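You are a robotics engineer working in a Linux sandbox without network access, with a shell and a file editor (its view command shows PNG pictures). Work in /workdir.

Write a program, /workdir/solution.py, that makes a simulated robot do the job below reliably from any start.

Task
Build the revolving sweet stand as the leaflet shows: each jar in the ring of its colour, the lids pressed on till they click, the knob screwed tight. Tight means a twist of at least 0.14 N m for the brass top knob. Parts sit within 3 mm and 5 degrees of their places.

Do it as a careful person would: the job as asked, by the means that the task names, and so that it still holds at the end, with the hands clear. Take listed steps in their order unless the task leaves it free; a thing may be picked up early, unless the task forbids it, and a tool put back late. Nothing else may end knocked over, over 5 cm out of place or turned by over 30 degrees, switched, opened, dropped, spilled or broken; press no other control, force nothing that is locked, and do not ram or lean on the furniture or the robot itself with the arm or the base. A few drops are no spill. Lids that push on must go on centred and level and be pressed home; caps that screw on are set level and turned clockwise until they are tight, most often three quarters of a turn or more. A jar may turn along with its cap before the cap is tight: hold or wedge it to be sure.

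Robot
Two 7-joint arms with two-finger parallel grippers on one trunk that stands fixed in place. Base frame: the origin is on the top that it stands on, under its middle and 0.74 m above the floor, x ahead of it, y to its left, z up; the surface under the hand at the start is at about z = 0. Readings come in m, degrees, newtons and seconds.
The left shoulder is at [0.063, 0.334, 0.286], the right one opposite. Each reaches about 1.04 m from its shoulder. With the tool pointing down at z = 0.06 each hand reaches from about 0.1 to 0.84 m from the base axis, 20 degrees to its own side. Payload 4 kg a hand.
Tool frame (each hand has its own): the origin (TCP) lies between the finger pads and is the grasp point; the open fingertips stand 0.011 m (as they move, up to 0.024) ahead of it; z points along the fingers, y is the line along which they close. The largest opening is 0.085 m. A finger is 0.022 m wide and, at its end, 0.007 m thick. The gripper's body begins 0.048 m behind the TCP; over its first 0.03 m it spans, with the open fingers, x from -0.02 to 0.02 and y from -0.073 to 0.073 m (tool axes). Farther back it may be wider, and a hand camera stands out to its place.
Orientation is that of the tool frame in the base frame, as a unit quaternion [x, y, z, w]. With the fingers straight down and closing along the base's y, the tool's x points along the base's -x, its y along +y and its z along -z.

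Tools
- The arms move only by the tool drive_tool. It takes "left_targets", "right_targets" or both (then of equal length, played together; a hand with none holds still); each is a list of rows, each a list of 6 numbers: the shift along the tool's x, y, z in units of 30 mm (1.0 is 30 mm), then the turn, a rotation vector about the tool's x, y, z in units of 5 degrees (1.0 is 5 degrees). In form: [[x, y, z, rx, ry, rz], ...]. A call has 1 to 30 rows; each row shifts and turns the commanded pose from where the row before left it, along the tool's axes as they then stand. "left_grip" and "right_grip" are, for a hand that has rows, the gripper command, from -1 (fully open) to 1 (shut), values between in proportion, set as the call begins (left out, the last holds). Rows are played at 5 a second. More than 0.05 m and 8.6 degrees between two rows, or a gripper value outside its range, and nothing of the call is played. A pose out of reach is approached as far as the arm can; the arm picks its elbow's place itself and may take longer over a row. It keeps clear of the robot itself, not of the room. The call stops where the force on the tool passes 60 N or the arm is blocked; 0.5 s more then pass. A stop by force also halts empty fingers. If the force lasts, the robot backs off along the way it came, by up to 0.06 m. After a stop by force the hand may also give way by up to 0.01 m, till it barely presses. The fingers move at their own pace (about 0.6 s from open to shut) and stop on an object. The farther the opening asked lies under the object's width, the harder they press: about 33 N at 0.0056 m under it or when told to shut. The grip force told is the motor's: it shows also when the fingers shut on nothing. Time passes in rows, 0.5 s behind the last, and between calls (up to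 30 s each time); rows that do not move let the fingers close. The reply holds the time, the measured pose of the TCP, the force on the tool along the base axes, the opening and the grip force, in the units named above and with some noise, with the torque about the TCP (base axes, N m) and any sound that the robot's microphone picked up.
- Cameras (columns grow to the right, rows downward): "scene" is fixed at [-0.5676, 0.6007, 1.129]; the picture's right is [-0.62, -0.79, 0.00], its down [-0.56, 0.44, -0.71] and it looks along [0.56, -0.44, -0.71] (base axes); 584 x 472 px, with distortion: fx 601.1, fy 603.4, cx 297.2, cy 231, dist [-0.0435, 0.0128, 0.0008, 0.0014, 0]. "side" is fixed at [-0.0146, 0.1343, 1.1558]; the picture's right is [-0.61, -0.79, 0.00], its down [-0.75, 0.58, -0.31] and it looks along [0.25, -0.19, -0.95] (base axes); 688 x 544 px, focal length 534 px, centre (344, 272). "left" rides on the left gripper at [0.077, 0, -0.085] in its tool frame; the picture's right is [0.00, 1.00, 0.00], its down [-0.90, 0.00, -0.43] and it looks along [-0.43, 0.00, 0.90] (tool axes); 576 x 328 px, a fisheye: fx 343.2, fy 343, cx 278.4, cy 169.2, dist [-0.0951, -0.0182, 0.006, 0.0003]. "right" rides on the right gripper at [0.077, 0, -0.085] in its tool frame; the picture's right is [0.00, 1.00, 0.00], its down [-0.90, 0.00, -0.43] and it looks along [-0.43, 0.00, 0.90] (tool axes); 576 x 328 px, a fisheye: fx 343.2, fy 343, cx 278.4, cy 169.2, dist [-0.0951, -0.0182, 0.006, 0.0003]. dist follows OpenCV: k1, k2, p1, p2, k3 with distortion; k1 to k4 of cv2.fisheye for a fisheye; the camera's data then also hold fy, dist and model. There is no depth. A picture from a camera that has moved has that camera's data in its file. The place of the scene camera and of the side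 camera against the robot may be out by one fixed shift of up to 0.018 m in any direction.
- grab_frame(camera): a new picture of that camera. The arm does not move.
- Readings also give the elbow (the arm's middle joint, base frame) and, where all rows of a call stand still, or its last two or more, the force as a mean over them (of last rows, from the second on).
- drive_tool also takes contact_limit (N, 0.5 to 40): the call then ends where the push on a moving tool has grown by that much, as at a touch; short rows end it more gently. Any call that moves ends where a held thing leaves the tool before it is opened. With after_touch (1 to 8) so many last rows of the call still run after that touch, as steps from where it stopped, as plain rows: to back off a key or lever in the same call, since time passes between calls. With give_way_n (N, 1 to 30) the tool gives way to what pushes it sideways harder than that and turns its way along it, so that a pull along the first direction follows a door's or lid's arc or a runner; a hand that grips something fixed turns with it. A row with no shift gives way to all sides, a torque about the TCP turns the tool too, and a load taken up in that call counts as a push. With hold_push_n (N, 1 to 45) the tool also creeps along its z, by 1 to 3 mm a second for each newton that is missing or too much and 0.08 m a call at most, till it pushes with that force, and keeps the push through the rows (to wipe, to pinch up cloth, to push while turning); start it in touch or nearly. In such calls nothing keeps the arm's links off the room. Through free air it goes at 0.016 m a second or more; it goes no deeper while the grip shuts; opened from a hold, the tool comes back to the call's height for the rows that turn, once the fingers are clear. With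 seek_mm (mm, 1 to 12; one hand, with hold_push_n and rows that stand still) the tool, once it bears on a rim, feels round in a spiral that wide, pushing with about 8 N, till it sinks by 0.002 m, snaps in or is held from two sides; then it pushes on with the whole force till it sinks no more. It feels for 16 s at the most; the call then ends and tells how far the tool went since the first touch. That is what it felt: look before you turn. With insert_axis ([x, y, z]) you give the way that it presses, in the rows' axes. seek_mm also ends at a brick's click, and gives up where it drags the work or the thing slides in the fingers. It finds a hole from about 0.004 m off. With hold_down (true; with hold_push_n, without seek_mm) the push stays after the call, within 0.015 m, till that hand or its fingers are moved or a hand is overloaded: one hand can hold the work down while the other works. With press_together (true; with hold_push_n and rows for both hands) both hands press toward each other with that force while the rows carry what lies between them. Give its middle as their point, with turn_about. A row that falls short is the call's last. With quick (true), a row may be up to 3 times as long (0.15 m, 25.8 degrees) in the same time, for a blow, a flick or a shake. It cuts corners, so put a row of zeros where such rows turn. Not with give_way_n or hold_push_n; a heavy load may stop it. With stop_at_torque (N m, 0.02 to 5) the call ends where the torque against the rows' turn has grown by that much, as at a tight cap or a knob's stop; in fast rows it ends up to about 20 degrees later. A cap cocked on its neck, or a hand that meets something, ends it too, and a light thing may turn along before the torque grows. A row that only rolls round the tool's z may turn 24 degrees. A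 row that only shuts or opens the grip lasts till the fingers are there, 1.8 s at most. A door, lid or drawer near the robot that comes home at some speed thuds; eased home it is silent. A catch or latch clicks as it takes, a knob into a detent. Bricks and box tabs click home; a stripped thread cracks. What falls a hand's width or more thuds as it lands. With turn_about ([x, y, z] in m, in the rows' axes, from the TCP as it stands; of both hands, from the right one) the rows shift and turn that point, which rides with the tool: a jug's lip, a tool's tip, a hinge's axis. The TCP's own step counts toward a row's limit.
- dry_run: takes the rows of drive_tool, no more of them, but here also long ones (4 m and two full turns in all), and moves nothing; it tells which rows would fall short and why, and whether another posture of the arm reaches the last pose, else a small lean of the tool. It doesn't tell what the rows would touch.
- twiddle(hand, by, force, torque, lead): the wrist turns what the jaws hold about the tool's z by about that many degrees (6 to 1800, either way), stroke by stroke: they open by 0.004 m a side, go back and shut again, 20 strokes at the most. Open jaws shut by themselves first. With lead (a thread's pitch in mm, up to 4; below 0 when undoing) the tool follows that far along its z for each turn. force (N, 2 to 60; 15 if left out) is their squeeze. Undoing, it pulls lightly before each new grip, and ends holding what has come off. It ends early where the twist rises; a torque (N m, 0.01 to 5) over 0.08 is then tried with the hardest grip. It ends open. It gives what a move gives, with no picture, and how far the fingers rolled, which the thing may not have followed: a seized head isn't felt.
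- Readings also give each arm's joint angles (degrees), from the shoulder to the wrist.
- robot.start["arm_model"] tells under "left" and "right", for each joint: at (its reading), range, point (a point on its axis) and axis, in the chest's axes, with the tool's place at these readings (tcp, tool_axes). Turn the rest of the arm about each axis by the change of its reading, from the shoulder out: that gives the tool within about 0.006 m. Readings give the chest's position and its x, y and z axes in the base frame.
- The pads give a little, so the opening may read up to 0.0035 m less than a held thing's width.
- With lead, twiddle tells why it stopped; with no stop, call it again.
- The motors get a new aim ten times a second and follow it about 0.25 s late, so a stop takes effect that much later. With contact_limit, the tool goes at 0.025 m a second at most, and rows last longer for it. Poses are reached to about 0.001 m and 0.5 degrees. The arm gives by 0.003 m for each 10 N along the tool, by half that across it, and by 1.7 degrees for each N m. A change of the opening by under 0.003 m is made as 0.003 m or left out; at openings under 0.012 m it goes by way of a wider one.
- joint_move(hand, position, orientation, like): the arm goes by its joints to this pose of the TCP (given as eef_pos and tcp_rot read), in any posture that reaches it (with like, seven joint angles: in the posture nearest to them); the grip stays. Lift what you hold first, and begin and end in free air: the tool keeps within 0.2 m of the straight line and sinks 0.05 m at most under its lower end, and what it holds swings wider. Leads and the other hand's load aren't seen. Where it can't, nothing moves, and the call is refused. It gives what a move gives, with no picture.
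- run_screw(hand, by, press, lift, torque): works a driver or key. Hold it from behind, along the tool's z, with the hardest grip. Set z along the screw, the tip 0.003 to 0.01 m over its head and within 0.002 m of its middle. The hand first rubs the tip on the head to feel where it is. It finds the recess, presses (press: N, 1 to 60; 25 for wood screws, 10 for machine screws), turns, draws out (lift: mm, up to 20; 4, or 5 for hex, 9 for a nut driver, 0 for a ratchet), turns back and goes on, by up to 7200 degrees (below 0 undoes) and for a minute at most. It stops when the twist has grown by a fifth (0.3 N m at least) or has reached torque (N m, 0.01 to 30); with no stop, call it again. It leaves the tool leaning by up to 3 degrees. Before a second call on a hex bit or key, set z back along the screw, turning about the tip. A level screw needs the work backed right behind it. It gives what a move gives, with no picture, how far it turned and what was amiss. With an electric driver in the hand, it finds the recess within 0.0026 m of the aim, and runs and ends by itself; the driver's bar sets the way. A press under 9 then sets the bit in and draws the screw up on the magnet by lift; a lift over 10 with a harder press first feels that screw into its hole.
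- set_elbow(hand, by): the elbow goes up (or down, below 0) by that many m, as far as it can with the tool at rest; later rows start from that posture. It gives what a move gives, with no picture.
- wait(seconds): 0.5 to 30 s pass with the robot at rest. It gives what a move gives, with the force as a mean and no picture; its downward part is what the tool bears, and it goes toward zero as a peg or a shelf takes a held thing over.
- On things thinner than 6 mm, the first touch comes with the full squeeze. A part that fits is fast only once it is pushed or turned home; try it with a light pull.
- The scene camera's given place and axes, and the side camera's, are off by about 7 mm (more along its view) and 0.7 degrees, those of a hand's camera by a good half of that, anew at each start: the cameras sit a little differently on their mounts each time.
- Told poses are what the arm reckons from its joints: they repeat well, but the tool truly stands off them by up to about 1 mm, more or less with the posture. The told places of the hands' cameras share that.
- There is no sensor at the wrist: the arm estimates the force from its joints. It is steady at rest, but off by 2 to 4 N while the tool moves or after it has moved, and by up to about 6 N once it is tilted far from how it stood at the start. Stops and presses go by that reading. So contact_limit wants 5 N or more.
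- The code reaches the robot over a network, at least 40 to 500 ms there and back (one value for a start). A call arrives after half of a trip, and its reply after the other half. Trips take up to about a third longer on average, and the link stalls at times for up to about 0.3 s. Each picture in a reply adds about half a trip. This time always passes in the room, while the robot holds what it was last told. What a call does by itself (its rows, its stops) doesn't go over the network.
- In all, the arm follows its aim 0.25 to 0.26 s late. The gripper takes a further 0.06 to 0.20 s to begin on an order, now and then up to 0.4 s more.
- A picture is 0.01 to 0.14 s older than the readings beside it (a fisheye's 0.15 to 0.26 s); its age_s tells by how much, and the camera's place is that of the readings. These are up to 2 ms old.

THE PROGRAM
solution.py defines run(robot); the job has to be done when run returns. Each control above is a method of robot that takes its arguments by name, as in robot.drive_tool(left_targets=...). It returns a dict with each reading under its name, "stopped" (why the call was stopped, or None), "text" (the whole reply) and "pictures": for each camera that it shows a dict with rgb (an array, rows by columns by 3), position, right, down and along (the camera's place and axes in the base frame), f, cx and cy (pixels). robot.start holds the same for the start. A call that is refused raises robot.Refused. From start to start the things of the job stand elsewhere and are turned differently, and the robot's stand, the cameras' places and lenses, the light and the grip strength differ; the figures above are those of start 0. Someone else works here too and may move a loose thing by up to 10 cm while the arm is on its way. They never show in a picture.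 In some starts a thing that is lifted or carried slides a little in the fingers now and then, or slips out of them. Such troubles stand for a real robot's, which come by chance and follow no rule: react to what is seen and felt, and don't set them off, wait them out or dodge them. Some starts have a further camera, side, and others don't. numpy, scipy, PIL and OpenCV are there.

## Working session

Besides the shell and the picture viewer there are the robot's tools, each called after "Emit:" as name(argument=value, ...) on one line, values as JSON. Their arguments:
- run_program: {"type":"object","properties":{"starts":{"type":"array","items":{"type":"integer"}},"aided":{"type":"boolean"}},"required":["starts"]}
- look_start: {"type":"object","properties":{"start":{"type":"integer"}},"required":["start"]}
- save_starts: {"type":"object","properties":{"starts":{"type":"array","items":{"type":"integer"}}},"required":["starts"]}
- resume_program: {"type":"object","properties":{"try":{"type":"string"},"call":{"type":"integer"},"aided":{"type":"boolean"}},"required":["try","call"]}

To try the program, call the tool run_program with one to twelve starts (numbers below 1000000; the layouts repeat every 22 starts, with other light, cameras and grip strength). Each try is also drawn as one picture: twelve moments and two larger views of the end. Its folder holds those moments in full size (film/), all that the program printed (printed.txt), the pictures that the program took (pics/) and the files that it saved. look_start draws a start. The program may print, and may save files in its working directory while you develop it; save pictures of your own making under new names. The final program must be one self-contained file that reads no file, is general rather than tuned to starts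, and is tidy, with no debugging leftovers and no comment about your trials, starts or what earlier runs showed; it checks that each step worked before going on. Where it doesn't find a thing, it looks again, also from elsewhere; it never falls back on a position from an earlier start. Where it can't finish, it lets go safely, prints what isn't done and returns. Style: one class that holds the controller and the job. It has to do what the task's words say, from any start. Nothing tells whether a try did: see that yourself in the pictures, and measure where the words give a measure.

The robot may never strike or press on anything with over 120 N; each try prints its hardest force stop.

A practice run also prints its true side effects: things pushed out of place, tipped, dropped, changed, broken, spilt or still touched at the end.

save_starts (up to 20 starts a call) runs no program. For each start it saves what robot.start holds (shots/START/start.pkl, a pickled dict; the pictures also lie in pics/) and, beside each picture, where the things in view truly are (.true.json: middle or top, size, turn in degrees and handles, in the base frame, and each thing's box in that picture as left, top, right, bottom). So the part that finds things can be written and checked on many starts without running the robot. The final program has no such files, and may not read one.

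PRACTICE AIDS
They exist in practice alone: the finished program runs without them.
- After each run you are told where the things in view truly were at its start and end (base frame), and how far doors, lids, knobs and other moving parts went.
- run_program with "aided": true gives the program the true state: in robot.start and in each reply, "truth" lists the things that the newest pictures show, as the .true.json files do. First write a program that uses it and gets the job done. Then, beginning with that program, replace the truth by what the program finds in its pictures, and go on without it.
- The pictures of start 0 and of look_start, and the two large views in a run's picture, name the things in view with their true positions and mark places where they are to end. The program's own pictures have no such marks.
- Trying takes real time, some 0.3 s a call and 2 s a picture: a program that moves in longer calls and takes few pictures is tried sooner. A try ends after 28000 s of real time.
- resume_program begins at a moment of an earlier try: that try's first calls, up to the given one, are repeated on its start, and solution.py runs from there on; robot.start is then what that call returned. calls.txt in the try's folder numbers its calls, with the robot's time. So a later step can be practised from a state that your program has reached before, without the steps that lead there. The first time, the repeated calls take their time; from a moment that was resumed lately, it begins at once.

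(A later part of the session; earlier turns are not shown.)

```bash
cd /workdir; ls -la . src dev; wc -l src/*.py dev/*.py
```

```text
.:
total 84
drwxr-xr-x  9 agent agent  4096 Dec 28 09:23 .
drwxr-xr-x 22 root  root   4096 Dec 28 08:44 ..
drwxr-xr-x  2 agent agent  4096 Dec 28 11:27 dev
drwxr-xr-x  2 agent agent  4096 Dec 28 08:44 pics
drwxr-xr-x 23 agent agent  4096 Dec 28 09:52 runs
drwxr-xr-x 28 agent agent  4096 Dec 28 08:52 shots
-rw-r--r--  1 agent agent 42558 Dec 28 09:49 solution.py
drwxr-xr-x  2 agent agent  4096 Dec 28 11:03 src
drwxr-xr-x  3 agent agent  4096 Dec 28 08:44 start0
drwxr-xr-x  2 agent agent  4096 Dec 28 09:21 v

dev:
total 316
drwxr-xr-x 2 agent agent  4096 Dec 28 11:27 .
drwxr-xr-x 9 agent agent  4096 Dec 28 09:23 ..
-rw-r--r-- 1 agent agent  5410 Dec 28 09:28 aid1.py
-rw-r--r-- 1 agent agent  3053 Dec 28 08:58 base0.py
-rwxr-xr-x 1 agent agent   167 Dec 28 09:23 build.sh
-rw-r--r-- 1 agent agent   457 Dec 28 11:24 cal0.pkl
-rw-r--r-- 1 agent agent   457 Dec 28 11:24 cal1.pkl
-rw-r--r-- 1 agent agent   457 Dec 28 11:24 cal11.pkl
-rw-r--r-- 1 agent agent   457 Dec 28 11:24 cal12.pkl
-rw-r--r-- 1 agent agent   457 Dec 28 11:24 cal14.pkl
-rw-r--r-- 1 agent agent   457 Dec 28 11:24 cal2.pkl
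-rw-r--r-- 1 agent agent   457 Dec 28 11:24 cal21.pkl
-rw-r--r-- 1 agent agent   457 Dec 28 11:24 cal4.pkl
-rw-r--r-- 1 agent agent   457 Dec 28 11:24 cal5.pkl
-rw-r--r-- 1 agent agent   457 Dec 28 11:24 cal6.pkl
-rw-r--r-- 1 agent agent   457 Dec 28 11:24 cal7.pkl
-rw-r--r-- 1 agent agent   457 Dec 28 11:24 cal8.pkl
-rw-r--r-- 1 agent agent  1935 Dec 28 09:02 cam0.py
-rw-r--r-- 1 agent agent  1390 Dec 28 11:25 cl.py
-rw-r--r-- 1 agent agent  2010 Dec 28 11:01 col.py
-rw-r--r-- 1 agent agent  5160 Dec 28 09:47 devbase.py
-rw-r--r-- 1 agent agent  1965 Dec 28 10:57 events.py
-rw-r--r-- 1 agent agent  2376 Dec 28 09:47 fake.py
-rw-r--r-- 1 agent agent  1940 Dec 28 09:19 fit0.py
-rw-r--r-- 1 agent agent 10586 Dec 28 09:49 go_full.py
-rw-r--r-- 1 agent agent   959 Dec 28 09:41 go_survey.py
-rw-r--r-- 1 agent agent  1843 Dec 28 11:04 heat.py
-rw-r--r-- 1 agent agent  1970 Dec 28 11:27 hv.py
-rw-r--r-- 1 agent agent  1488 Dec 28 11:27 jar.py
-rw-r--r-- 1 agent agent   795 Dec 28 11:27 jar2.py
-rw-r--r-- 1 agent agent   686 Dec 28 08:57 kin0.py
-rw-r--r-- 1 agent agent  1264 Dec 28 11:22 leaf.py
-rw-r--r-- 1 agent agent   391 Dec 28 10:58 lg.py
-rw-r--r-- 1 agent agent   504 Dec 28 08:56 m.py
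-rw-r--r-- 1 agent agent   176 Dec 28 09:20 m13.npy
-rwxr-xr-x 1 agent agent   235 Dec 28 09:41 mk.sh
-rw-r--r-- 1 agent agent   705 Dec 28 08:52 mont.py
-rw-r--r-- 1 agent agent   293 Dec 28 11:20 mount0.pkl
-rw-r--r-- 1 agent agent   293 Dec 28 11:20 mount1.pkl
-rw-r--r-- 1 agent agent   293 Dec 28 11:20 mount11.pkl
-rw-r--r-- 1 agent agent   293 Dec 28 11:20 mount12.pkl
-rw-r--r-- 1 agent agent   293 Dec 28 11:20 mount14.pkl
-rw-r--r-- 1 agent agent   293 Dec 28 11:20 mount2.pkl
-rw-r--r-- 1 agent agent   293 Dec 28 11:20 mount21.pkl
-rw-r--r-- 1 agent agent   293 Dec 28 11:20 mount4.pkl
-rw-r--r-- 1 agent agent   293 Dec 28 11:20 mount5.pkl
-rw-r--r-- 1 agent agent   293 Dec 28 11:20 mount6.pkl
-rw-r--r-- 1 agent agent   293 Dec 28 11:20 mount7.pkl
-rw-r--r-- 1 agent agent   293 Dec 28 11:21 mount8.pkl
-rw-r--r-- 1 agent agent  2696 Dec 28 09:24 offplan.py
-rw-r--r-- 1 agent agent  1044 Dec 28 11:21 pads.py
-rw-r--r-- 1 agent agent  1170 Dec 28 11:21 pads2.py
-rw-r--r-- 1 agent agent  1416 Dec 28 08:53 plan.py
-rwxr-xr-x 1 agent agent   249 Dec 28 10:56 pp.sh
-rw-r--r-- 1 agent agent  2129 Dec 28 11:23 pv.py
-rw-r--r-- 1 agent agent  1008 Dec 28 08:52 summ.py
-rw-r--r-- 1 agent agent 41644 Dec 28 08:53 summ.txt
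-rw-r--r-- 1 agent agent  2442 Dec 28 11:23 sv.py
-rw-r--r-- 1 agent agent  1014 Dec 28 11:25 sv2.py
-rw-r--r-- 1 agent agent   596 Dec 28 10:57 t.py
-rw-r--r-- 1 agent agent   628 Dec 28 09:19 t2.py
-rw-r--r-- 1 agent agent  3380 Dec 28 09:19 t3.py
-rw-r--r-- 1 agent agent   947 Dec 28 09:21 t4.py
-rw-r--r-- 1 agent agent  1948 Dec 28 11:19 truemount.py
-rw-r--r-- 1 agent agent   246 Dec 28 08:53 truth.py

src:
total 68
drwxr-xr-x 2 agent agent  4096 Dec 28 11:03 .
drwxr-xr-x 9 agent agent  4096 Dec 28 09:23 ..
-rw-r--r-- 1 agent agent  3906 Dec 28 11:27 a_head.py
-rw-r--r-- 1 agent agent 10358 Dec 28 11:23 b_kin.py
-rw-r--r-- 1 agent agent  8544 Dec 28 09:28 c_plan.py
-rw-r--r-- 1 agent agent 20649 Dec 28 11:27 d_see.py
-rw-r--r-- 1 agent agent  5677 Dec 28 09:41 m_class.py
    67 src/a_head.py
   200 src/b_kin.py
   148 src/c_plan.py
   358 src/d_see.py
   115 src/m_class.py
    99 dev/aid1.py
    56 dev/base0.py
    27 dev/cam0.py
    16 dev/cl.py
    33 dev/col.py
    93 dev/devbase.py
    19 dev/events.py
    31 dev/fake.py
    31 dev/fit0.py
   165 dev/go_full.py
    14 dev/go_survey.py
    27 dev/heat.py
    24 dev/hv.py
    24 dev/jar.py
     8 dev/jar2.py
    13 dev/kin0.py
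    22 dev/leaf.py
     9 dev/lg.py
    13 dev/m.py
    17 dev/mont.py
    47 dev/offplan.py
    20 dev/pads.py
    25 dev/pads2.py
    28 dev/plan.py
    31 dev/pv.py
    17 dev/summ.py
    37 dev/sv.py
    15 dev/sv2.py
    13 dev/t.py
     8 dev/t2.py
    45 dev/t3.py
    15 dev/t4.py
    29 dev/truemount.py
     7 dev/truth.py
  1966 total
```

```bash
cd /workdir; cat src/a_head.py src/b_kin.py
```

```text
"""Builds the revolving sweet stand in the leaflet's order: washer, turntable, sign, knob, jars, lids.

Lengths are in metres and angles in radians, in the base frame unless a comment says otherwise.
"""
import itertools
from types import SimpleNamespace as Record

import cv2
import numpy as np
from scipy import ndimage
from scipy.optimize import least_squares
from scipy.spatial.transform import Rotation, Slerp

HANDS = ("left", "right")
COLOURS = ("red", "green", "yellow", "brown")  # the rings, anticlockwise from above
UP = np.array([0.0, 0.0, 1.0])
DEG = np.pi / 180

SEATS = {"washer": 0.030, "turntable": 0.034, "sign": 0.084, "knob": 0.170}  # heights on the spindle
SPINDLE_TOP = 0.182
RING_CIRCLE, RING_RADIUS, RING_FLOOR, RING_TOP = 0.064, 0.031, 0.005, 0.016
BOARD_TOP, PEG_SPAN = 0.010, 0.150

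# body: upright cylinders (radius, from, to) over the part's underside. width: where it is gripped,
# at the height hold, with the pads reaching depth below that. tilts: leans of the tool, in degrees;
# the washer and the turntable need a lean at which the spindle passes beside the hand.
PARTS = {
    "foot": Record(body=[(0.075, 0, 0.012), (0.05, 0, 0.024), (0.025, 0, 0.030), (0.005, 0, SPINDLE_TOP)]),
    "washer": Record(body=[(0.016, 0, 0.004)], width=0.031, hold=0.002, depth=0.0075, tilts=(40, -52)),
    "turntable": Record(body=[(0.098, 0, RING_TOP), (0.014, 0, 0.050)], width=0.028, hold=0.038, depth=0.018,
                        tilts=(40, -52)),
    "sign": Record(body=[(0.011, 0, 0.056), (0.027, 0.056, 0.085)], width=0.053, hold=0.072, depth=0.016,
                   tilts=(0, 15, -15, 30, -30, 45, -45, -58)),
    "knob": Record(body=[(0.014, 0, 0.022)], width=0.028, hold=0.010, depth=0.007,
                   tilts=(0, 15, -15, 30, -30, -45, -58)),
    "jar": Record(body=[(0.027, 0, 0.068), (0.023, 0, 0.082)], width=0.053, hold=0.055, depth=0.018,
                  tilts=(0, 15, -15, 30, -30, 45, -45, -58)),
    "lid": Record(body=[(0.026, 0, 0.011), (0.009, 0, 0.028)], width=0.017, hold=0.022, depth=0.007,
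                  tilts=(0, 15, -15, 30, -30, -45, -58)),
}

# How things look: round bodies, each as its corners (radius, height), its distance and its angle from the middle.
RING_PROFILE = ((0.0308, 0.0045), (0.0308, 0.0158), (0.0277, 0.0152))
PROFILES = {
    "foot": [(((0.075, 0.0003), (0.075, 0.0075)), 0, 0), (((0.005, 0.03), (0.005, 0.17)), 0, 0)],
    "washer": [(((0.0156, 0.0002), (0.0156, 0.0037), (0.0053, 0.004)), 0, 0)],
    "turntable": [(((0.098, 0), (0.098, 0.0045)), 0, 0), (((0.014, 0.005), (0.014, 0.05), (0.0055, 0.05)), 0, 0)]
    + [(RING_PROFILE, RING_CIRCLE, quarter * np.pi / 2) for quarter in range(4)],
    "sign": [(((0.0105, 0), (0.0105, 0.05), (0.0264, 0.057), (0.0264, 0.0835), (0.0052, 0.085)), 0, 0)],
    "knob": [(((0.014, 0.001), (0.014, 0.011), (0.0129, 0.015), (0.0112, 0.018), (0.007, 0.0212)), 0, 0)],
    "jar": [(((0.0243, 0.0015), (0.0265, 0.025), (0.0265, 0.0655), (0.0222, 0.0815)), 0, 0)],
    "lid": [(((0.026, 0), (0.026, 0.0098)), 0, 0), (((0.0088, 0.021), (0.0088, 0.0246), (0.006, 0.0278)), 0, 0)],
    "board": [(((0.004, 0.01), (0.004, 0.045)), 0.075, 0)],
    "leaflet": [],
}
AROUND = ((1, 1), (1, -1), (-1, -1), (-1, 1), (1, 1))
CORNERS = {"board": [(0.105 * i, 0.033 * j, BOARD_TOP) for i, j in AROUND],
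           "leaflet": [(0.021 - 0.076 * i, 0.21 * j, 0.132 + 0.132 * i) for i, j in AROUND]}

# The trunk as upright cylinders (x, y, radius, from, to): its base, bracket, pole and head.
TRUNK = ([(0, 0, 0.053, 0, 0.09)] + [(x, 0, 0.04, 0.09, 0.135) for x in (-0.075, -0.02, 0.04)]
         + [(-0.266 * (z - 0.07), 0, 0.034, z, z + 0.1) for z in np.arange(0.12, 0.7, 0.1)]
         + [(-0.15, 0, 0.11, 0.75, 0.92)])
PARKED = np.array([0, -10, 0, 65, 0, 100, 0]) * DEG
LEG = np.array([45, 30, 45, 35, 70, 50, 200]) * DEG  # the most that the joints turn in one joint_move
FULL_OPENING = 0.085


# ---------------------------------------------------------------- arms and clearances

def unit(vectors):
    return vectors / np.maximum(np.linalg.norm(vectors, axis=-1, keepdims=True), 1e-12)


def wrap(angle):
    return (angle + np.pi) % (2 * np.pi) - np.pi


def level(angle):
    """Level unit vectors that point at these angles."""
    return np.stack([np.cos(angle), np.sin(angle), np.zeros(np.shape(angle))], -1)


def tool_axes(heading, tilt):
    """Axes of a tool that points down, swung by tilt toward heading. With tilt > 0 the camera is underneath."""
    heading, tilt = np.broadcast_arrays(heading, tilt)
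    ahead, cos, sin = level(heading), np.cos(tilt)[..., None], np.sin(tilt)[..., None]
    return np.stack([-cos * ahead - sin * UP, np.cross(UP, ahead), sin * ahead - cos * UP], -1)


def make_arm(model, chest):
    arm = Record(at=np.array(model["at"]) * DEG, range=np.array(model["range"]) * DEG,
                 point=np.array(model["point"]) + chest, axis=unit(np.array(model["axis"])),
                 tcp=np.array(model["tcp"]) + chest, tool=Rotation.from_matrix(np.array(model["tool_axes"]).T))
    arm.cross = [np.cross(np.eye(3), axis) for axis in arm.axis]
    points, axes, tcp, _ = forward(arm, np.zeros(7))
    arm.shoulder = np.append(points[0, :2], points[1, 2])
    arm.lengths = np.diff([points[1, 2], points[3, 2], points[5, 2], tcp[2]])
    arm.signs = np.sign(axes.sum(1))
    return arm


def forward(arm, joints):
    """Points and axes of the joints, the TCP and the tool's axes at these joint angles."""
    turn, shift, points, axes = np.zeros(joints.shape[:-1] + (3, 3)) + np.eye(3), 0, [], []
    for i, cross in enumerate(arm.cross):
        points.append(turn @ arm.point[i] + shift)
        axes.append(turn @ arm.axis[i])
        angle = (joints[..., i] - arm.at[i])[..., None, None]
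        turn = turn @ (np.eye(3) + np.sin(angle) * cross + (1 - np.cos(angle)) * (cross @ cross))
        shift = points[-1] - turn @ arm.point[i]
    return np.stack(points, -2), np.stack(axes, -2), turn @ arm.tcp + shift, turn @ arm.tool.as_matrix()


def postures(arm, tcp, axes, swivel, flip):
    """Joint angles for tool poses, with the elbow swung out by swivel and the wrist bent by flip (+1 or -1)."""
    def zyz(m, side):
        return [np.arctan2(side * m[..., 1, 2], side * m[..., 0, 2]), side * np.arccos(np.clip(m[..., 2, 2], -1, 1)),
                np.arctan2(side * m[..., 2, 1], -side * m[..., 2, 0])]

    upper, fore, hand = arm.lengths
    wrist = tcp - hand * axes[..., 2] - arm.shoulder
    span = np.clip(np.linalg.norm(wrist, axis=-1), upper - fore + 1e-3, upper + fore - 1e-4)
    along = unit(wrist)
    above = unit(UP - along[..., 2:] * along)
    out = np.cos(swivel)[..., None] * above + np.sin(swivel)[..., None] * np.cross(along, above)
    lift = np.arccos((upper ** 2 + span ** 2 - fore ** 2) / (2 * upper * span))[..., None]
    first = np.cos(lift) * along + np.sin(lift) * out
    second = unit(span[..., None] * along - upper * first)
    hinge = unit(np.cross(first, second))
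    frames = [np.stack([np.cross(hinge, link), hinge, link], -1) for link in (first, second)]
    side = np.where((first * along)[..., :2].sum(-1) < 0, -1, 1)
    angles = (zyz(frames[0], side) + [np.arccos((first * second).sum(-1))]
              + zyz(np.swapaxes(frames[1], -1, -2) @ (axes * [-1, -1, 1]), flip))
    return np.stack(angles, -1) * arm.signs


def follow(arm, joints, tcps, axes):
    """Joint angles along tool paths (path, step, ...), moved by least joint motion as the robot does it.

    Also gives each path's worst miss of a pose.
    """
    route, miss = [], 0
    for step in range(tcps.shape[1]):
        for _ in range(3):
            points, spins, tcp, tool = forward(arm, joints)
            error = np.concatenate([tcps[:, step] - tcp, np.cross(tool, axes[:, step], axis=1).sum(2) / 2], 1)
            rates = np.concatenate([np.cross(spins, tcp[:, None] - points), spins], 2)
            gram = np.swapaxes(rates, 1, 2) @ rates + 2e-4 * np.eye(6)
            joints = joints + np.clip(rates @ np.linalg.solve(gram, error[..., None]), -0.4, 0.4)[..., 0]
        route.append(joints)
        miss = np.maximum(miss, np.linalg.norm(error[:, :3], axis=1))
    return np.stack(route, 1), miss


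def joint_room(arm, joints):
    """Least angle to a joint's end. The elbow's folded end counts less, since reach near the base depends on it."""
    room = np.minimum(joints - arm.range[:, 0], (arm.range[:, 1] - joints) * [1, 1, 1, 2, 1, 1, 1])
    return room.min(-1)


def fingertip(opening):
    """How far the fingertips stand ahead of the TCP."""
    return np.sqrt(0.0575 ** 2 - (opening / 2 - 0.0057) ** 2) - 0.033


def grip_point(part, tilt):
    """The point of the tool, in its own axes, that holds the part when the tool leans by tilt."""
    sin = np.abs(np.sin(tilt))
    aside = np.clip(0.011 - part.depth / (2 * sin + 1e-9), 0, 0.011)
    back = (part.depth - (0.011 - aside) * sin) / np.cos(tilt)
    return np.stack([np.sign(tilt) * aside, 0 * aside, fingertip(part.width) - back], -1)


def hand_balls(opening):
    """Balls (x, y, z, radius) that cover a hand, in the tool's axes. The first eight are the pads."""
    half, tip, shut = opening / 2, fingertip(opening), FULL_OPENING - opening
    root, knuckle = np.array([half + 0.014, tip - 0.05]), np.array([0.058 - 0.1 * shut, 0.28 * shut - 0.087])
    sides = list(itertools.product((-1, 1), (-1, 1)))
    balls = [(0.005 * i, j * (half + 0.006), tip - back, 0.007) for back in (0.006, 0.024) for i, j in sides]
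    balls += [(0.007 * i, j * y, z, 0.014) for y, z in (root, (root + knuckle) / 2, knuckle) for i, j in sides]
    balls += [(0, y, z, 0.02) for y, z in ((-0.012, -0.069), (0.012, -0.069), (-0.025, -0.092), (0.025, -0.092))]
    balls += [(0, 0, -z, 0.041) for z in (0.13, 0.165, 0.205, 0.245)] + [(0, 0, -z, 0.052) for z in (0.28, 0.31)]
    balls += [(-0.045, y, z, 0.014) for y in (-0.008, 0.008) for z in (-0.094, -0.113)]
    balls += [(0.081, 0, -0.101, 0.021)] + [(0.06, y, -0.156, 0.021) for y in (-0.03, 0, 0.03)]
    return np.array(balls)


def carried_balls(part):
    """Balls that cover a part, about its grip point."""
    balls = []
    for radius, low, high in part.body:
        if radius > 0.04:
            balls += [(*(level(a) * (radius - 0.012) + UP * (low + high) / 2), 0.016) for a in np.arange(16) * np.pi / 8]
        else:
            rise = min(radius * 0.6, (high - low) / 2)
            balls += [(0, 0, z, radius * 1.1) for z in (low + rise, high - rise)]
    return np.array(balls) - [0, 0, part.hold, 0]


def placed(balls, tcp, axes):
    return tcp[..., None, :] + balls[:, :3] @ np.swapaxes(axes, -1, -2)


def link_balls(points):
    """Centres of balls along the upper arm and the forearm."""
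    shares = np.array([0.25, 0.5, 0.75, 1.0])[:, None]
    shoulder, elbow, wrist = (points[..., i, None, :] for i in (1, 3, 5))
    return np.concatenate([shoulder + shares * (elbow - shoulder), elbow + 0.8 * shares * (wrist - elbow)], -2)


def gaps(centres, radii, room, far=0.13):
    """Free distance from each ball to the cylinders, the wall and the leaflet of a room, up to far."""
    x, y, z = np.ascontiguousarray(np.moveaxis(centres, -1, 0), np.float32)
    gap = np.full(x.shape, far, np.float32)
    least, most = (f([x, y, z], axis=tuple(range(1, x.ndim + 1)), initial=i) for f, i in ((np.min, 9), (np.max, -9)))
    cx, cy, radius, low, high = room.cylinders.T
    apart = np.maximum(np.column_stack([cx - radius, cy - radius, low]) - most,
                       least - np.column_stack([cx + radius, cy + radius, high]))
    for cx, cy, radius, low, high in room.cylinders[apart.max(1) < far].tolist():
        aside, over = np.sqrt((x - cx) ** 2 + (y - cy) ** 2) - radius, np.maximum(low - z, z - high)
        outside = np.sqrt(np.maximum(aside, 0) ** 2 + np.maximum(over, 0) ** 2)
        gap = np.minimum(gap, outside + np.minimum(np.maximum(aside, over), 0))
    for faces in room.solids:
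        gap = np.minimum(gap, np.max([a * x + b * y + c * z + d for a, b, c, d in faces.tolist()], axis=0))
    return gap - radii


def hand_gap(balls, tcp, axes, room):
    """Least free distance round a hand. The pads may come down to the table, the rest may not."""
    centres = placed(balls, tcp, axes)
    return np.minimum(gaps(centres, balls[:, 3], room).min(-1), (centres[..., 2] - balls[:, 3])[..., 8:].min(-1))


def arm_gap(arm, joints, room):
    """Least free distance round an arm's links, and between its hand and its own upper arm."""
    points, _, tcp, axes = forward(arm, joints)
    links, hand = link_balls(points), hand_balls(FULL_OPENING)[8:]
    own = np.linalg.norm(placed(hand, tcp, axes)[..., None, :] - links[..., None, :3, :], axis=-1).min(-1) - hand[:, 3]
    links = links[..., 1:, :]
    return np.minimum(np.minimum(gaps(links, 0.05, room), links[..., 2] - 0.05).min(-1), own.min(-1) - 0.055)


def leaflet_faces(centre, facing):
    """The leaflet and its prop as the faces (normal, offset) of a wedge; facing is the way that its front looks."""
    front, side = level(facing), level(facing + np.pi / 2)
    normals = np.array([0.866 * front + 0.5 * UP, -0.988 * front + 0.15 * UP, side, -side, UP])
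    corners = centre + np.array([0.1 * front, -0.105 * front, 0.212 * side, -0.212 * side, 0.268 * UP])
    return np.column_stack([normals, -(normals * corners).sum(1)])


def swing(shoulder, start, end, steps):
    """Points from start to end that curve round the shoulder where the straight way would pass close to it."""
    shares = np.linspace(0, 1, steps + 1)[1:, None]
    points = start[..., None, :] + shares * (end - start)[..., None, :]
    ends = [np.linalg.norm((p - shoulder)[..., :2], axis=-1) for p in (start, end)]
    flat = (points - shoulder) * [1, 1, 0]
    short = np.minimum(np.minimum(*ends), 0.33)[..., None] - np.linalg.norm(flat, axis=-1)
    return points + unit(flat) * np.maximum(short, 0)[..., None]



def arm_cylinders(arm, joints, with_hand=True):
    """An arm and its base as upright cylinders."""
    points, _, tcp, axes = forward(arm, joints)
    centres = np.vstack([link_balls(points), tcp - np.outer([0.03, 0.1, 0.17, 0.24, 0.31] * with_hand, axes[:, 2])])
    return [(x, y, 0.065, z - 0.06, z + 0.06) for x, y, z in centres] + [(*points[0, :2], 0.05, 0, 0.34)]
```

```bash
cd /workdir; cat src/c_plan.py src/m_class.py
```

```text
# ---------------------------------------------------------------- planning a pick and a carry

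def worry(value, least, ample):
    """Cost of a margin: nothing when it is ample, rising as it shrinks, endless under the least."""
    return np.where(value < least, np.inf, 3 * np.maximum(1 - value / ample, 0) ** 2)


def posture_cost(arm, joints):
    """Cost of standing near a joint's end, with a straight wrist or with a stretched elbow."""
    return (worry(joint_room(arm, joints), 4 * DEG, 28 * DEG) + 0.3 * worry(np.abs(joints[..., 5]), 0, 25 * DEG)
            + 0.5 * worry(joints[..., 3], 14 * DEG, 40 * DEG))


def best_postures(arm, tcp, axes, room, keep=1):
    """The best few postures for each tool pose, and their costs."""
    swivel, flip = (v.ravel() for v in np.meshgrid(np.array([0, 15, -15, 32, -32, 55, -55]) * DEG, (1, -1)))
    joints = postures(arm, tcp[:, None], axes[:, None], swivel, flip)
    span = np.linalg.norm(tcp - arm.lengths[2] * axes[..., 2] - arm.shoulder, axis=-1)
    cost = posture_cost(arm, joints) + 0.6 * np.abs(swivel) + np.where(span > arm.lengths[:2].sum(), np.inf, 0)[:, None]
    fine = np.isfinite(cost)
    cost[fine] += worry(arm_gap(arm, joints[fine], room), 0.008, 0.04)
    order = np.argsort(cost, axis=1)[:, :keep]
    return np.take_along_axis(joints, order[..., None], 1), np.take_along_axis(cost, order, 1)


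def line(start, end, steps):
    return start[..., None, :] + np.linspace(0, 1, steps + 1)[1:, None] * (end - start)[..., None, :]


def at_height(points, height):
    return points + UP * np.asarray(height - points[..., 2])[..., None]


def approach(tcp, axes):
    """Where a hand waits over a grasp, and where it takes its close look."""
    look = tcp - 0.05 * axes[..., 2] + 0.012 * UP
    return at_height(look, np.maximum(look[..., 2], 0.23)), look


def ends(arm, part, spots, tilts, room, opening, picking, keep):
    """All ways to have the hand at a part that stands at one of the spots, with their costs."""
    spot, tilt, heading = (v.ravel() for v in np.meshgrid(np.arange(len(spots)), np.array(tilts) * DEG,
                                                          np.arange(24) * 15 * DEG))
    axes = tool_axes(heading, tilt)
    tcp = spots[spot] + part.hold * UP - (axes @ grip_point(part, tilt)[..., None])[..., 0]
    path = tcp[:, None] + np.array([0.004, 0.025, 0.05, 0.075, 0.1, 0.13])[:, None] * UP
    if picking:
        above, look = approach(tcp, axes)
        path = np.concatenate([path, line(tcp, look, 3), line(look, above, 4)], 1)
    cost = worry(hand_gap(hand_balls(opening), path, axes[:, None], room).min(1), 0.003, 0.022)
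    index = np.flatnonzero(np.isfinite(cost))
    joints, strain = best_postures(arm, tcp[index], axes[index], room, keep)
    index, cost = np.repeat(index, keep), (cost[index, None] + strain).ravel()
    fine = np.isfinite(cost)
    index = index[fine]
    return Record(spot=spot[index], tilt=tilt[index], heading=heading[index], tcp=tcp[index], cost=cost[fine],
                  joints=joints.reshape(-1, 7)[fine])


def carry_path(arm, start, end, height, heading, turn, tilt):
    """TCPs and axes of carries: up to the height, round by turn, and down. Step 4 is the top, step 20 the hover."""
    top, hover = at_height(start, np.maximum(height, start[..., 2])), at_height(end, height)
    tcps = np.concatenate([line(start, top, 5), swing(arm.shoulder, top, hover, 16), line(hover, end, 4)], -2)
    shares = np.concatenate([np.zeros(5), np.linspace(0, 1, 17)[1:], np.ones(4)])
    return tcps, tool_axes(heading[..., None] + turn[..., None] * shares, tilt[..., None])


def route_cost(arm, joints, tcps, axes):
    """Cost of the arm's postures along tool paths that begin at these joint angles, and the postures."""
    route, miss = follow(arm, joints, tcps, axes)
    jump = np.abs(np.diff(route, axis=1)).max((1, 2))
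    cost = (worry(joint_room(arm, route).min(1), 4 * DEG, 25 * DEG) + worry(50 * DEG - jump, 0, 30 * DEG)
            + posture_cost(arm, route[:, -1]))
    return np.where(miss > 0.002, np.inf, cost), route


def plan_carries(arm, part, starts, finishes, heights, room, count=240):
    """Carries from one of the starts to one of the finishes at the same tilt, cheapest first."""
    first, last, height, round_about = (v.ravel() for v in np.meshgrid(
        np.arange(len(starts.cost)), np.arange(len(finishes.cost)), heights, (False, True)))
    same = np.abs(starts.tilt[first] - finishes.tilt[last]) < 1e-3
    first, last, height, round_about = first[same], last[same], height[same], round_about[same]
    bearings = [np.arctan2(*(p - arm.shoulder)[:, 1::-1].T) for p in (starts.tcp[first], finishes.tcp[last])]
    sweep = wrap(bearings[1] - bearings[0])
    twist = wrap(finishes.heading[last] - starts.heading[first] - sweep)
    twist -= round_about * np.sign(twist) * 2 * np.pi
    cost = starts.cost[first] + finishes.cost[last] + 0.2 * np.abs(twist) + 4 * (height - min(heights))
    chance = np.random.default_rng(0).exponential(size=len(cost))
    index = np.argsort(np.log(chance) + 2.5 * cost)[:count]  # the cheap ones, with some variety
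    if not len(index):
        return []
    first, last, height, turn, cost = first[index], last[index], height[index], (twist + sweep)[index], cost[index]
    start, end, tilt = starts.tcp[first], finishes.tcp[last], starts.tilt[first]
    grips = grip_point(part, tilt)
    height = height + part.hold - (tool_axes(0.0, tilt) @ grips[..., None])[:, 2, 0]
    tcps, axes = carry_path(arm, start, end, np.maximum(height, end[:, 2] + 0.01), starts.heading[first], turn, tilt)
    strain, route = route_cost(arm, starts.joints[first], tcps, axes)
    cost = cost + strain
    plans, load = [], carried_balls(part)
    for i in np.argsort(cost):
        if not np.isfinite(cost[i]) or len(plans) >= 12:
            break
        centres = (tcps[i] + axes[i] @ grips[i])[4:21, None] + load[:, :3]
        gap = min(hand_gap(hand_balls(part.width), tcps[i, 2:22], axes[i, 2:22], room).min(),
                  gaps(centres, load[:, 3], room).min() + 0.008, arm_gap(arm, route[i], room).min() - 0.004)
        if gap > 0.004:
            plans.append(Record(cost=cost[i] + worry(gap, 0, 0.02), tilt=tilt[i], heading=starts.heading[first[i]],
                                turn=turn[i], tcp=start[i], joints=starts.joints[first[i]], end=end[i], gap=gap,
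                                spot=finishes.spot[last[i]], height=tcps[i, 20, 2], route=route[i]))
    return sorted(plans, key=lambda plan: plan.cost)



def posture_gap(arm, joints, room):
    """Least free distance round a whole arm with an open, empty hand."""
    _, _, tcp, axes = forward(arm, joints)
    return np.minimum(np.minimum(hand_gap(hand_balls(FULL_OPENING), tcp, axes, room), tcp[..., 2] - 0.06),
                      arm_gap(arm, joints, room) + 0.015)


def plan_transits(arm, start, goal, room):
    """Ways from one posture to another, straight or by way of raised postures, the safest first."""
    def raised(joints, share):
        return joints + share * (PARKED - joints) * [0, 1, 1, 1, 1, 1, 0]

    random = np.random.default_rng(1)
    shares = list(itertools.product((0, 0.3, 0.6, 1), repeat=2))
    ways = [[raised(start, a), raised(goal, b)] for a, b in shares]
    for a, b, spread in random.uniform(size=(110, 3)):
        scatter = random.normal(size=(2, 7)) * spread * 25 * DEG
        ways.append([raised(start + 0.4 * b * (goal - start), a) + scatter[0],
                     raised(goal + 0.4 * a * (start - goal), b) + scatter[1]])
    limits = arm.range + np.array([8, -8]) * DEG
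    ways = np.array([[start, *np.clip(way, *limits.T), goal] for way in ways])
    ways[:len(shares), 1:3] = [[raised(start, a), raised(goal, b)] for a, b in shares]
    lengths = np.abs(np.diff(ways, axis=1)).max(2).sum(1)
    ample = min(posture_gap(arm, np.array([start, goal]), room).min(), 0.05)
    found = []
    for i in np.argsort(lengths + 0.5 * (np.arange(len(ways)) >= len(shares))):
        route = np.concatenate([line(a, b, 1 + int(np.abs(b - a).max() / (4 * DEG))) for a, b in zip(ways[i], ways[i, 1:])])
        away = np.minimum(np.abs(route - start).max(1), np.abs(route - goal).max(1))
        short = (np.minimum(ample - 0.003 + 0.06 * away, 0.04) - posture_gap(arm, route, room)).max()
        if short < 0.02 and ample - short > 0.004:
            found.append((max(short, 0), lengths[i], i))
        if sum(short == 0 for short, _, _ in found) >= 3:
            break
    return [ways[i] for _, _, i in sorted(found)[:3]]


# ---------------------------------------------------------------- the controller and the job

class Trouble(Exception):
    """A step did not work."""


class SweetStand:
    def __init__(self, robot):
        self.robot, self.state = robot, dict(robot.start)
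        chest = np.array(robot.start["chest position"])
        self.arms = {hand: make_arm(robot.start["arm_model"][hand], chest) for hand in HANDS}
        self.aims = {hand: self.pose(hand) for hand in HANDS}
        self.things, self.fixtures, self.solids = [], [], []

    # ------------------------------------------------------------ moving

    def call(self, control, **arguments):
        reply = getattr(self.robot, control)(**arguments)
        self.state.update(reply)
        return reply

    def pose(self, hand):
        return np.array(self.state[hand + "_eef_pos"]), Rotation.from_quat(self.state[hand + "_tcp_rot"]).as_matrix()

    def joints(self, hand):
        return np.array(self.state[hand + "_joint angles"]) * DEG

    def force(self, hand):
        return np.array(self.state[hand + "_force"])

    def opening(self, hand):
        return self.state[hand + "_opening"]

    def play(self, hand, rows, **options):
        """Plays rows and keeps track of the commanded pose, which the readings follow only within a millimetre."""
        tcp, tool = self.aims[hand]
        for row in np.array(rows):
            tcp, tool = tcp + tool @ row[:3] * 0.03, tool @ Rotation.from_rotvec(row[3:] * 5 * DEG).as_matrix()
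        stopped = self.call("drive_tool", **{hand + "_targets": np.array(rows, float).tolist()}, **options)["stopped"]
        here, axes = self.pose(hand)
        share = 1 if stopped or np.linalg.norm(here - tcp) > 0.003 else 0.35
        lag = Rotation.from_matrix(tool.T @ axes).as_rotvec()
        self.aims[hand] = tcp + share * (here - tcp), tool @ Rotation.from_rotvec(share * lag).as_matrix()
        return stopped

    def drive(self, hand, tcps, axes=None, speed=0.22, **options):
        """Moves the tool through poses, starting and ending gently. Gives the reason if the move was stopped."""
        tcp, tool = self.aims[hand]
        tcps = np.vstack([tcp, tcps])
        axes = np.broadcast_to(tool if axes is None else axes, (len(tcps) - 1, 3, 3))
        turns = Rotation.from_matrix(np.concatenate([tool[None], axes]))
        needs = np.maximum(np.linalg.norm(np.diff(tcps, axis=0), axis=1) / (0.2 * speed),
                           (turns[:-1].inv() * turns[1:]).magnitude() / (8 * DEG))
        marks = np.append(0, np.cumsum(needs + 1e-6))
        pace = np.ones(int(marks[-1]) + 1 + (marks[-1] > 1))
        if len(pace) > 2:
            pace[[0, -1]] = 0.5
        times = np.minimum(np.append(0, np.cumsum(pace)) / pace.sum() * marks[-1], marks[-1])
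        points = np.column_stack([np.interp(times, marks, column) for column in tcps.T])
        turns = Slerp(marks, turns)(times)
        rows = np.hstack([turns[:-1].inv().apply(np.diff(points, axis=0)) / 0.03,
                          (turns[:-1].inv() * turns[1:]).as_rotvec() / (5 * DEG)])
        for first in range(0, len(rows), 30):
            if stopped := self.play(hand, rows[first:first + 30], **options):
                return stopped
        return None

    def grip(self, hand, opening):
        order = float(np.clip(1 - 2 * opening / FULL_OPENING, -1, 1))
        self.play(hand, np.zeros((1, 6)), **{hand + "_grip": order})

    def room(self, hand, without=(), parked=True):
        """What a hand has to keep clear of."""
        cylinders = TRUNK + self.fixtures + [(*self.arms[hand].shoulder[:2], 0.05, 0, 0.33)]
        for thing in self.things:
            if not any(thing is other for other in without):
                cylinders += [(*thing.at[:2], radius, thing.at[2] + low, thing.at[2] + high)
                              for radius, low, high in PARTS[thing.kind].body]
        other = HANDS[hand == "left"]
        points, _, tcp, axes = forward(self.arms[other], PARKED if parked else self.joints(other))
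        centres = np.vstack([link_balls(points), tcp - np.outer([0.03, 0.1, 0.17, 0.24, 0.31], axes[:, 2])])
        cylinders += [(x, y, 0.065, z - 0.06, z + 0.06) for x, y, z in centres] + [(*points[0, :2], 0.055, 0, 0.34)]
        return Record(cylinders=np.array(cylinders), solids=self.solids)

    def transit(self, hand, goal):
        """Takes an empty hand through free air to a posture."""
        arm = self.arms[hand]
        for attempt in range(3):
            ways = plan_transits(arm, self.joints(hand), goal, self.room(hand, parked=False))
            if not ways:
                break
            way = ways[min(attempt, len(ways) - 1)]
            legs = [line(a, b, 1 + int((np.abs(b - a) / LEG).max())) for a, b in zip(way, way[1:]) if np.abs(b - a).max() > DEG]
            try:
                for joints in itertools.chain(*legs):
                    _, _, tcp, axes = forward(arm, joints)
                    self.call("joint_move", hand=hand, position=tcp.tolist(), like=(joints / DEG).tolist(),
                              orientation=Rotation.from_matrix(axes).as_quat().tolist())
                    self.aims[hand] = self.pose(hand)
                    if np.abs(self.joints(hand) - joints).max() > 12 * DEG:
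                        break
                else:
                    return
            except self.robot.Refused as refusal:
                self.note("refused", refusal)
        raise Trouble(f"the {hand} arm finds no free way")

    def park(self, hand):
        if np.abs(self.joints(hand) - PARKED).max() > 10 * DEG:
            self.transit(hand, PARKED)

    def note(self, *words):
        pass
```

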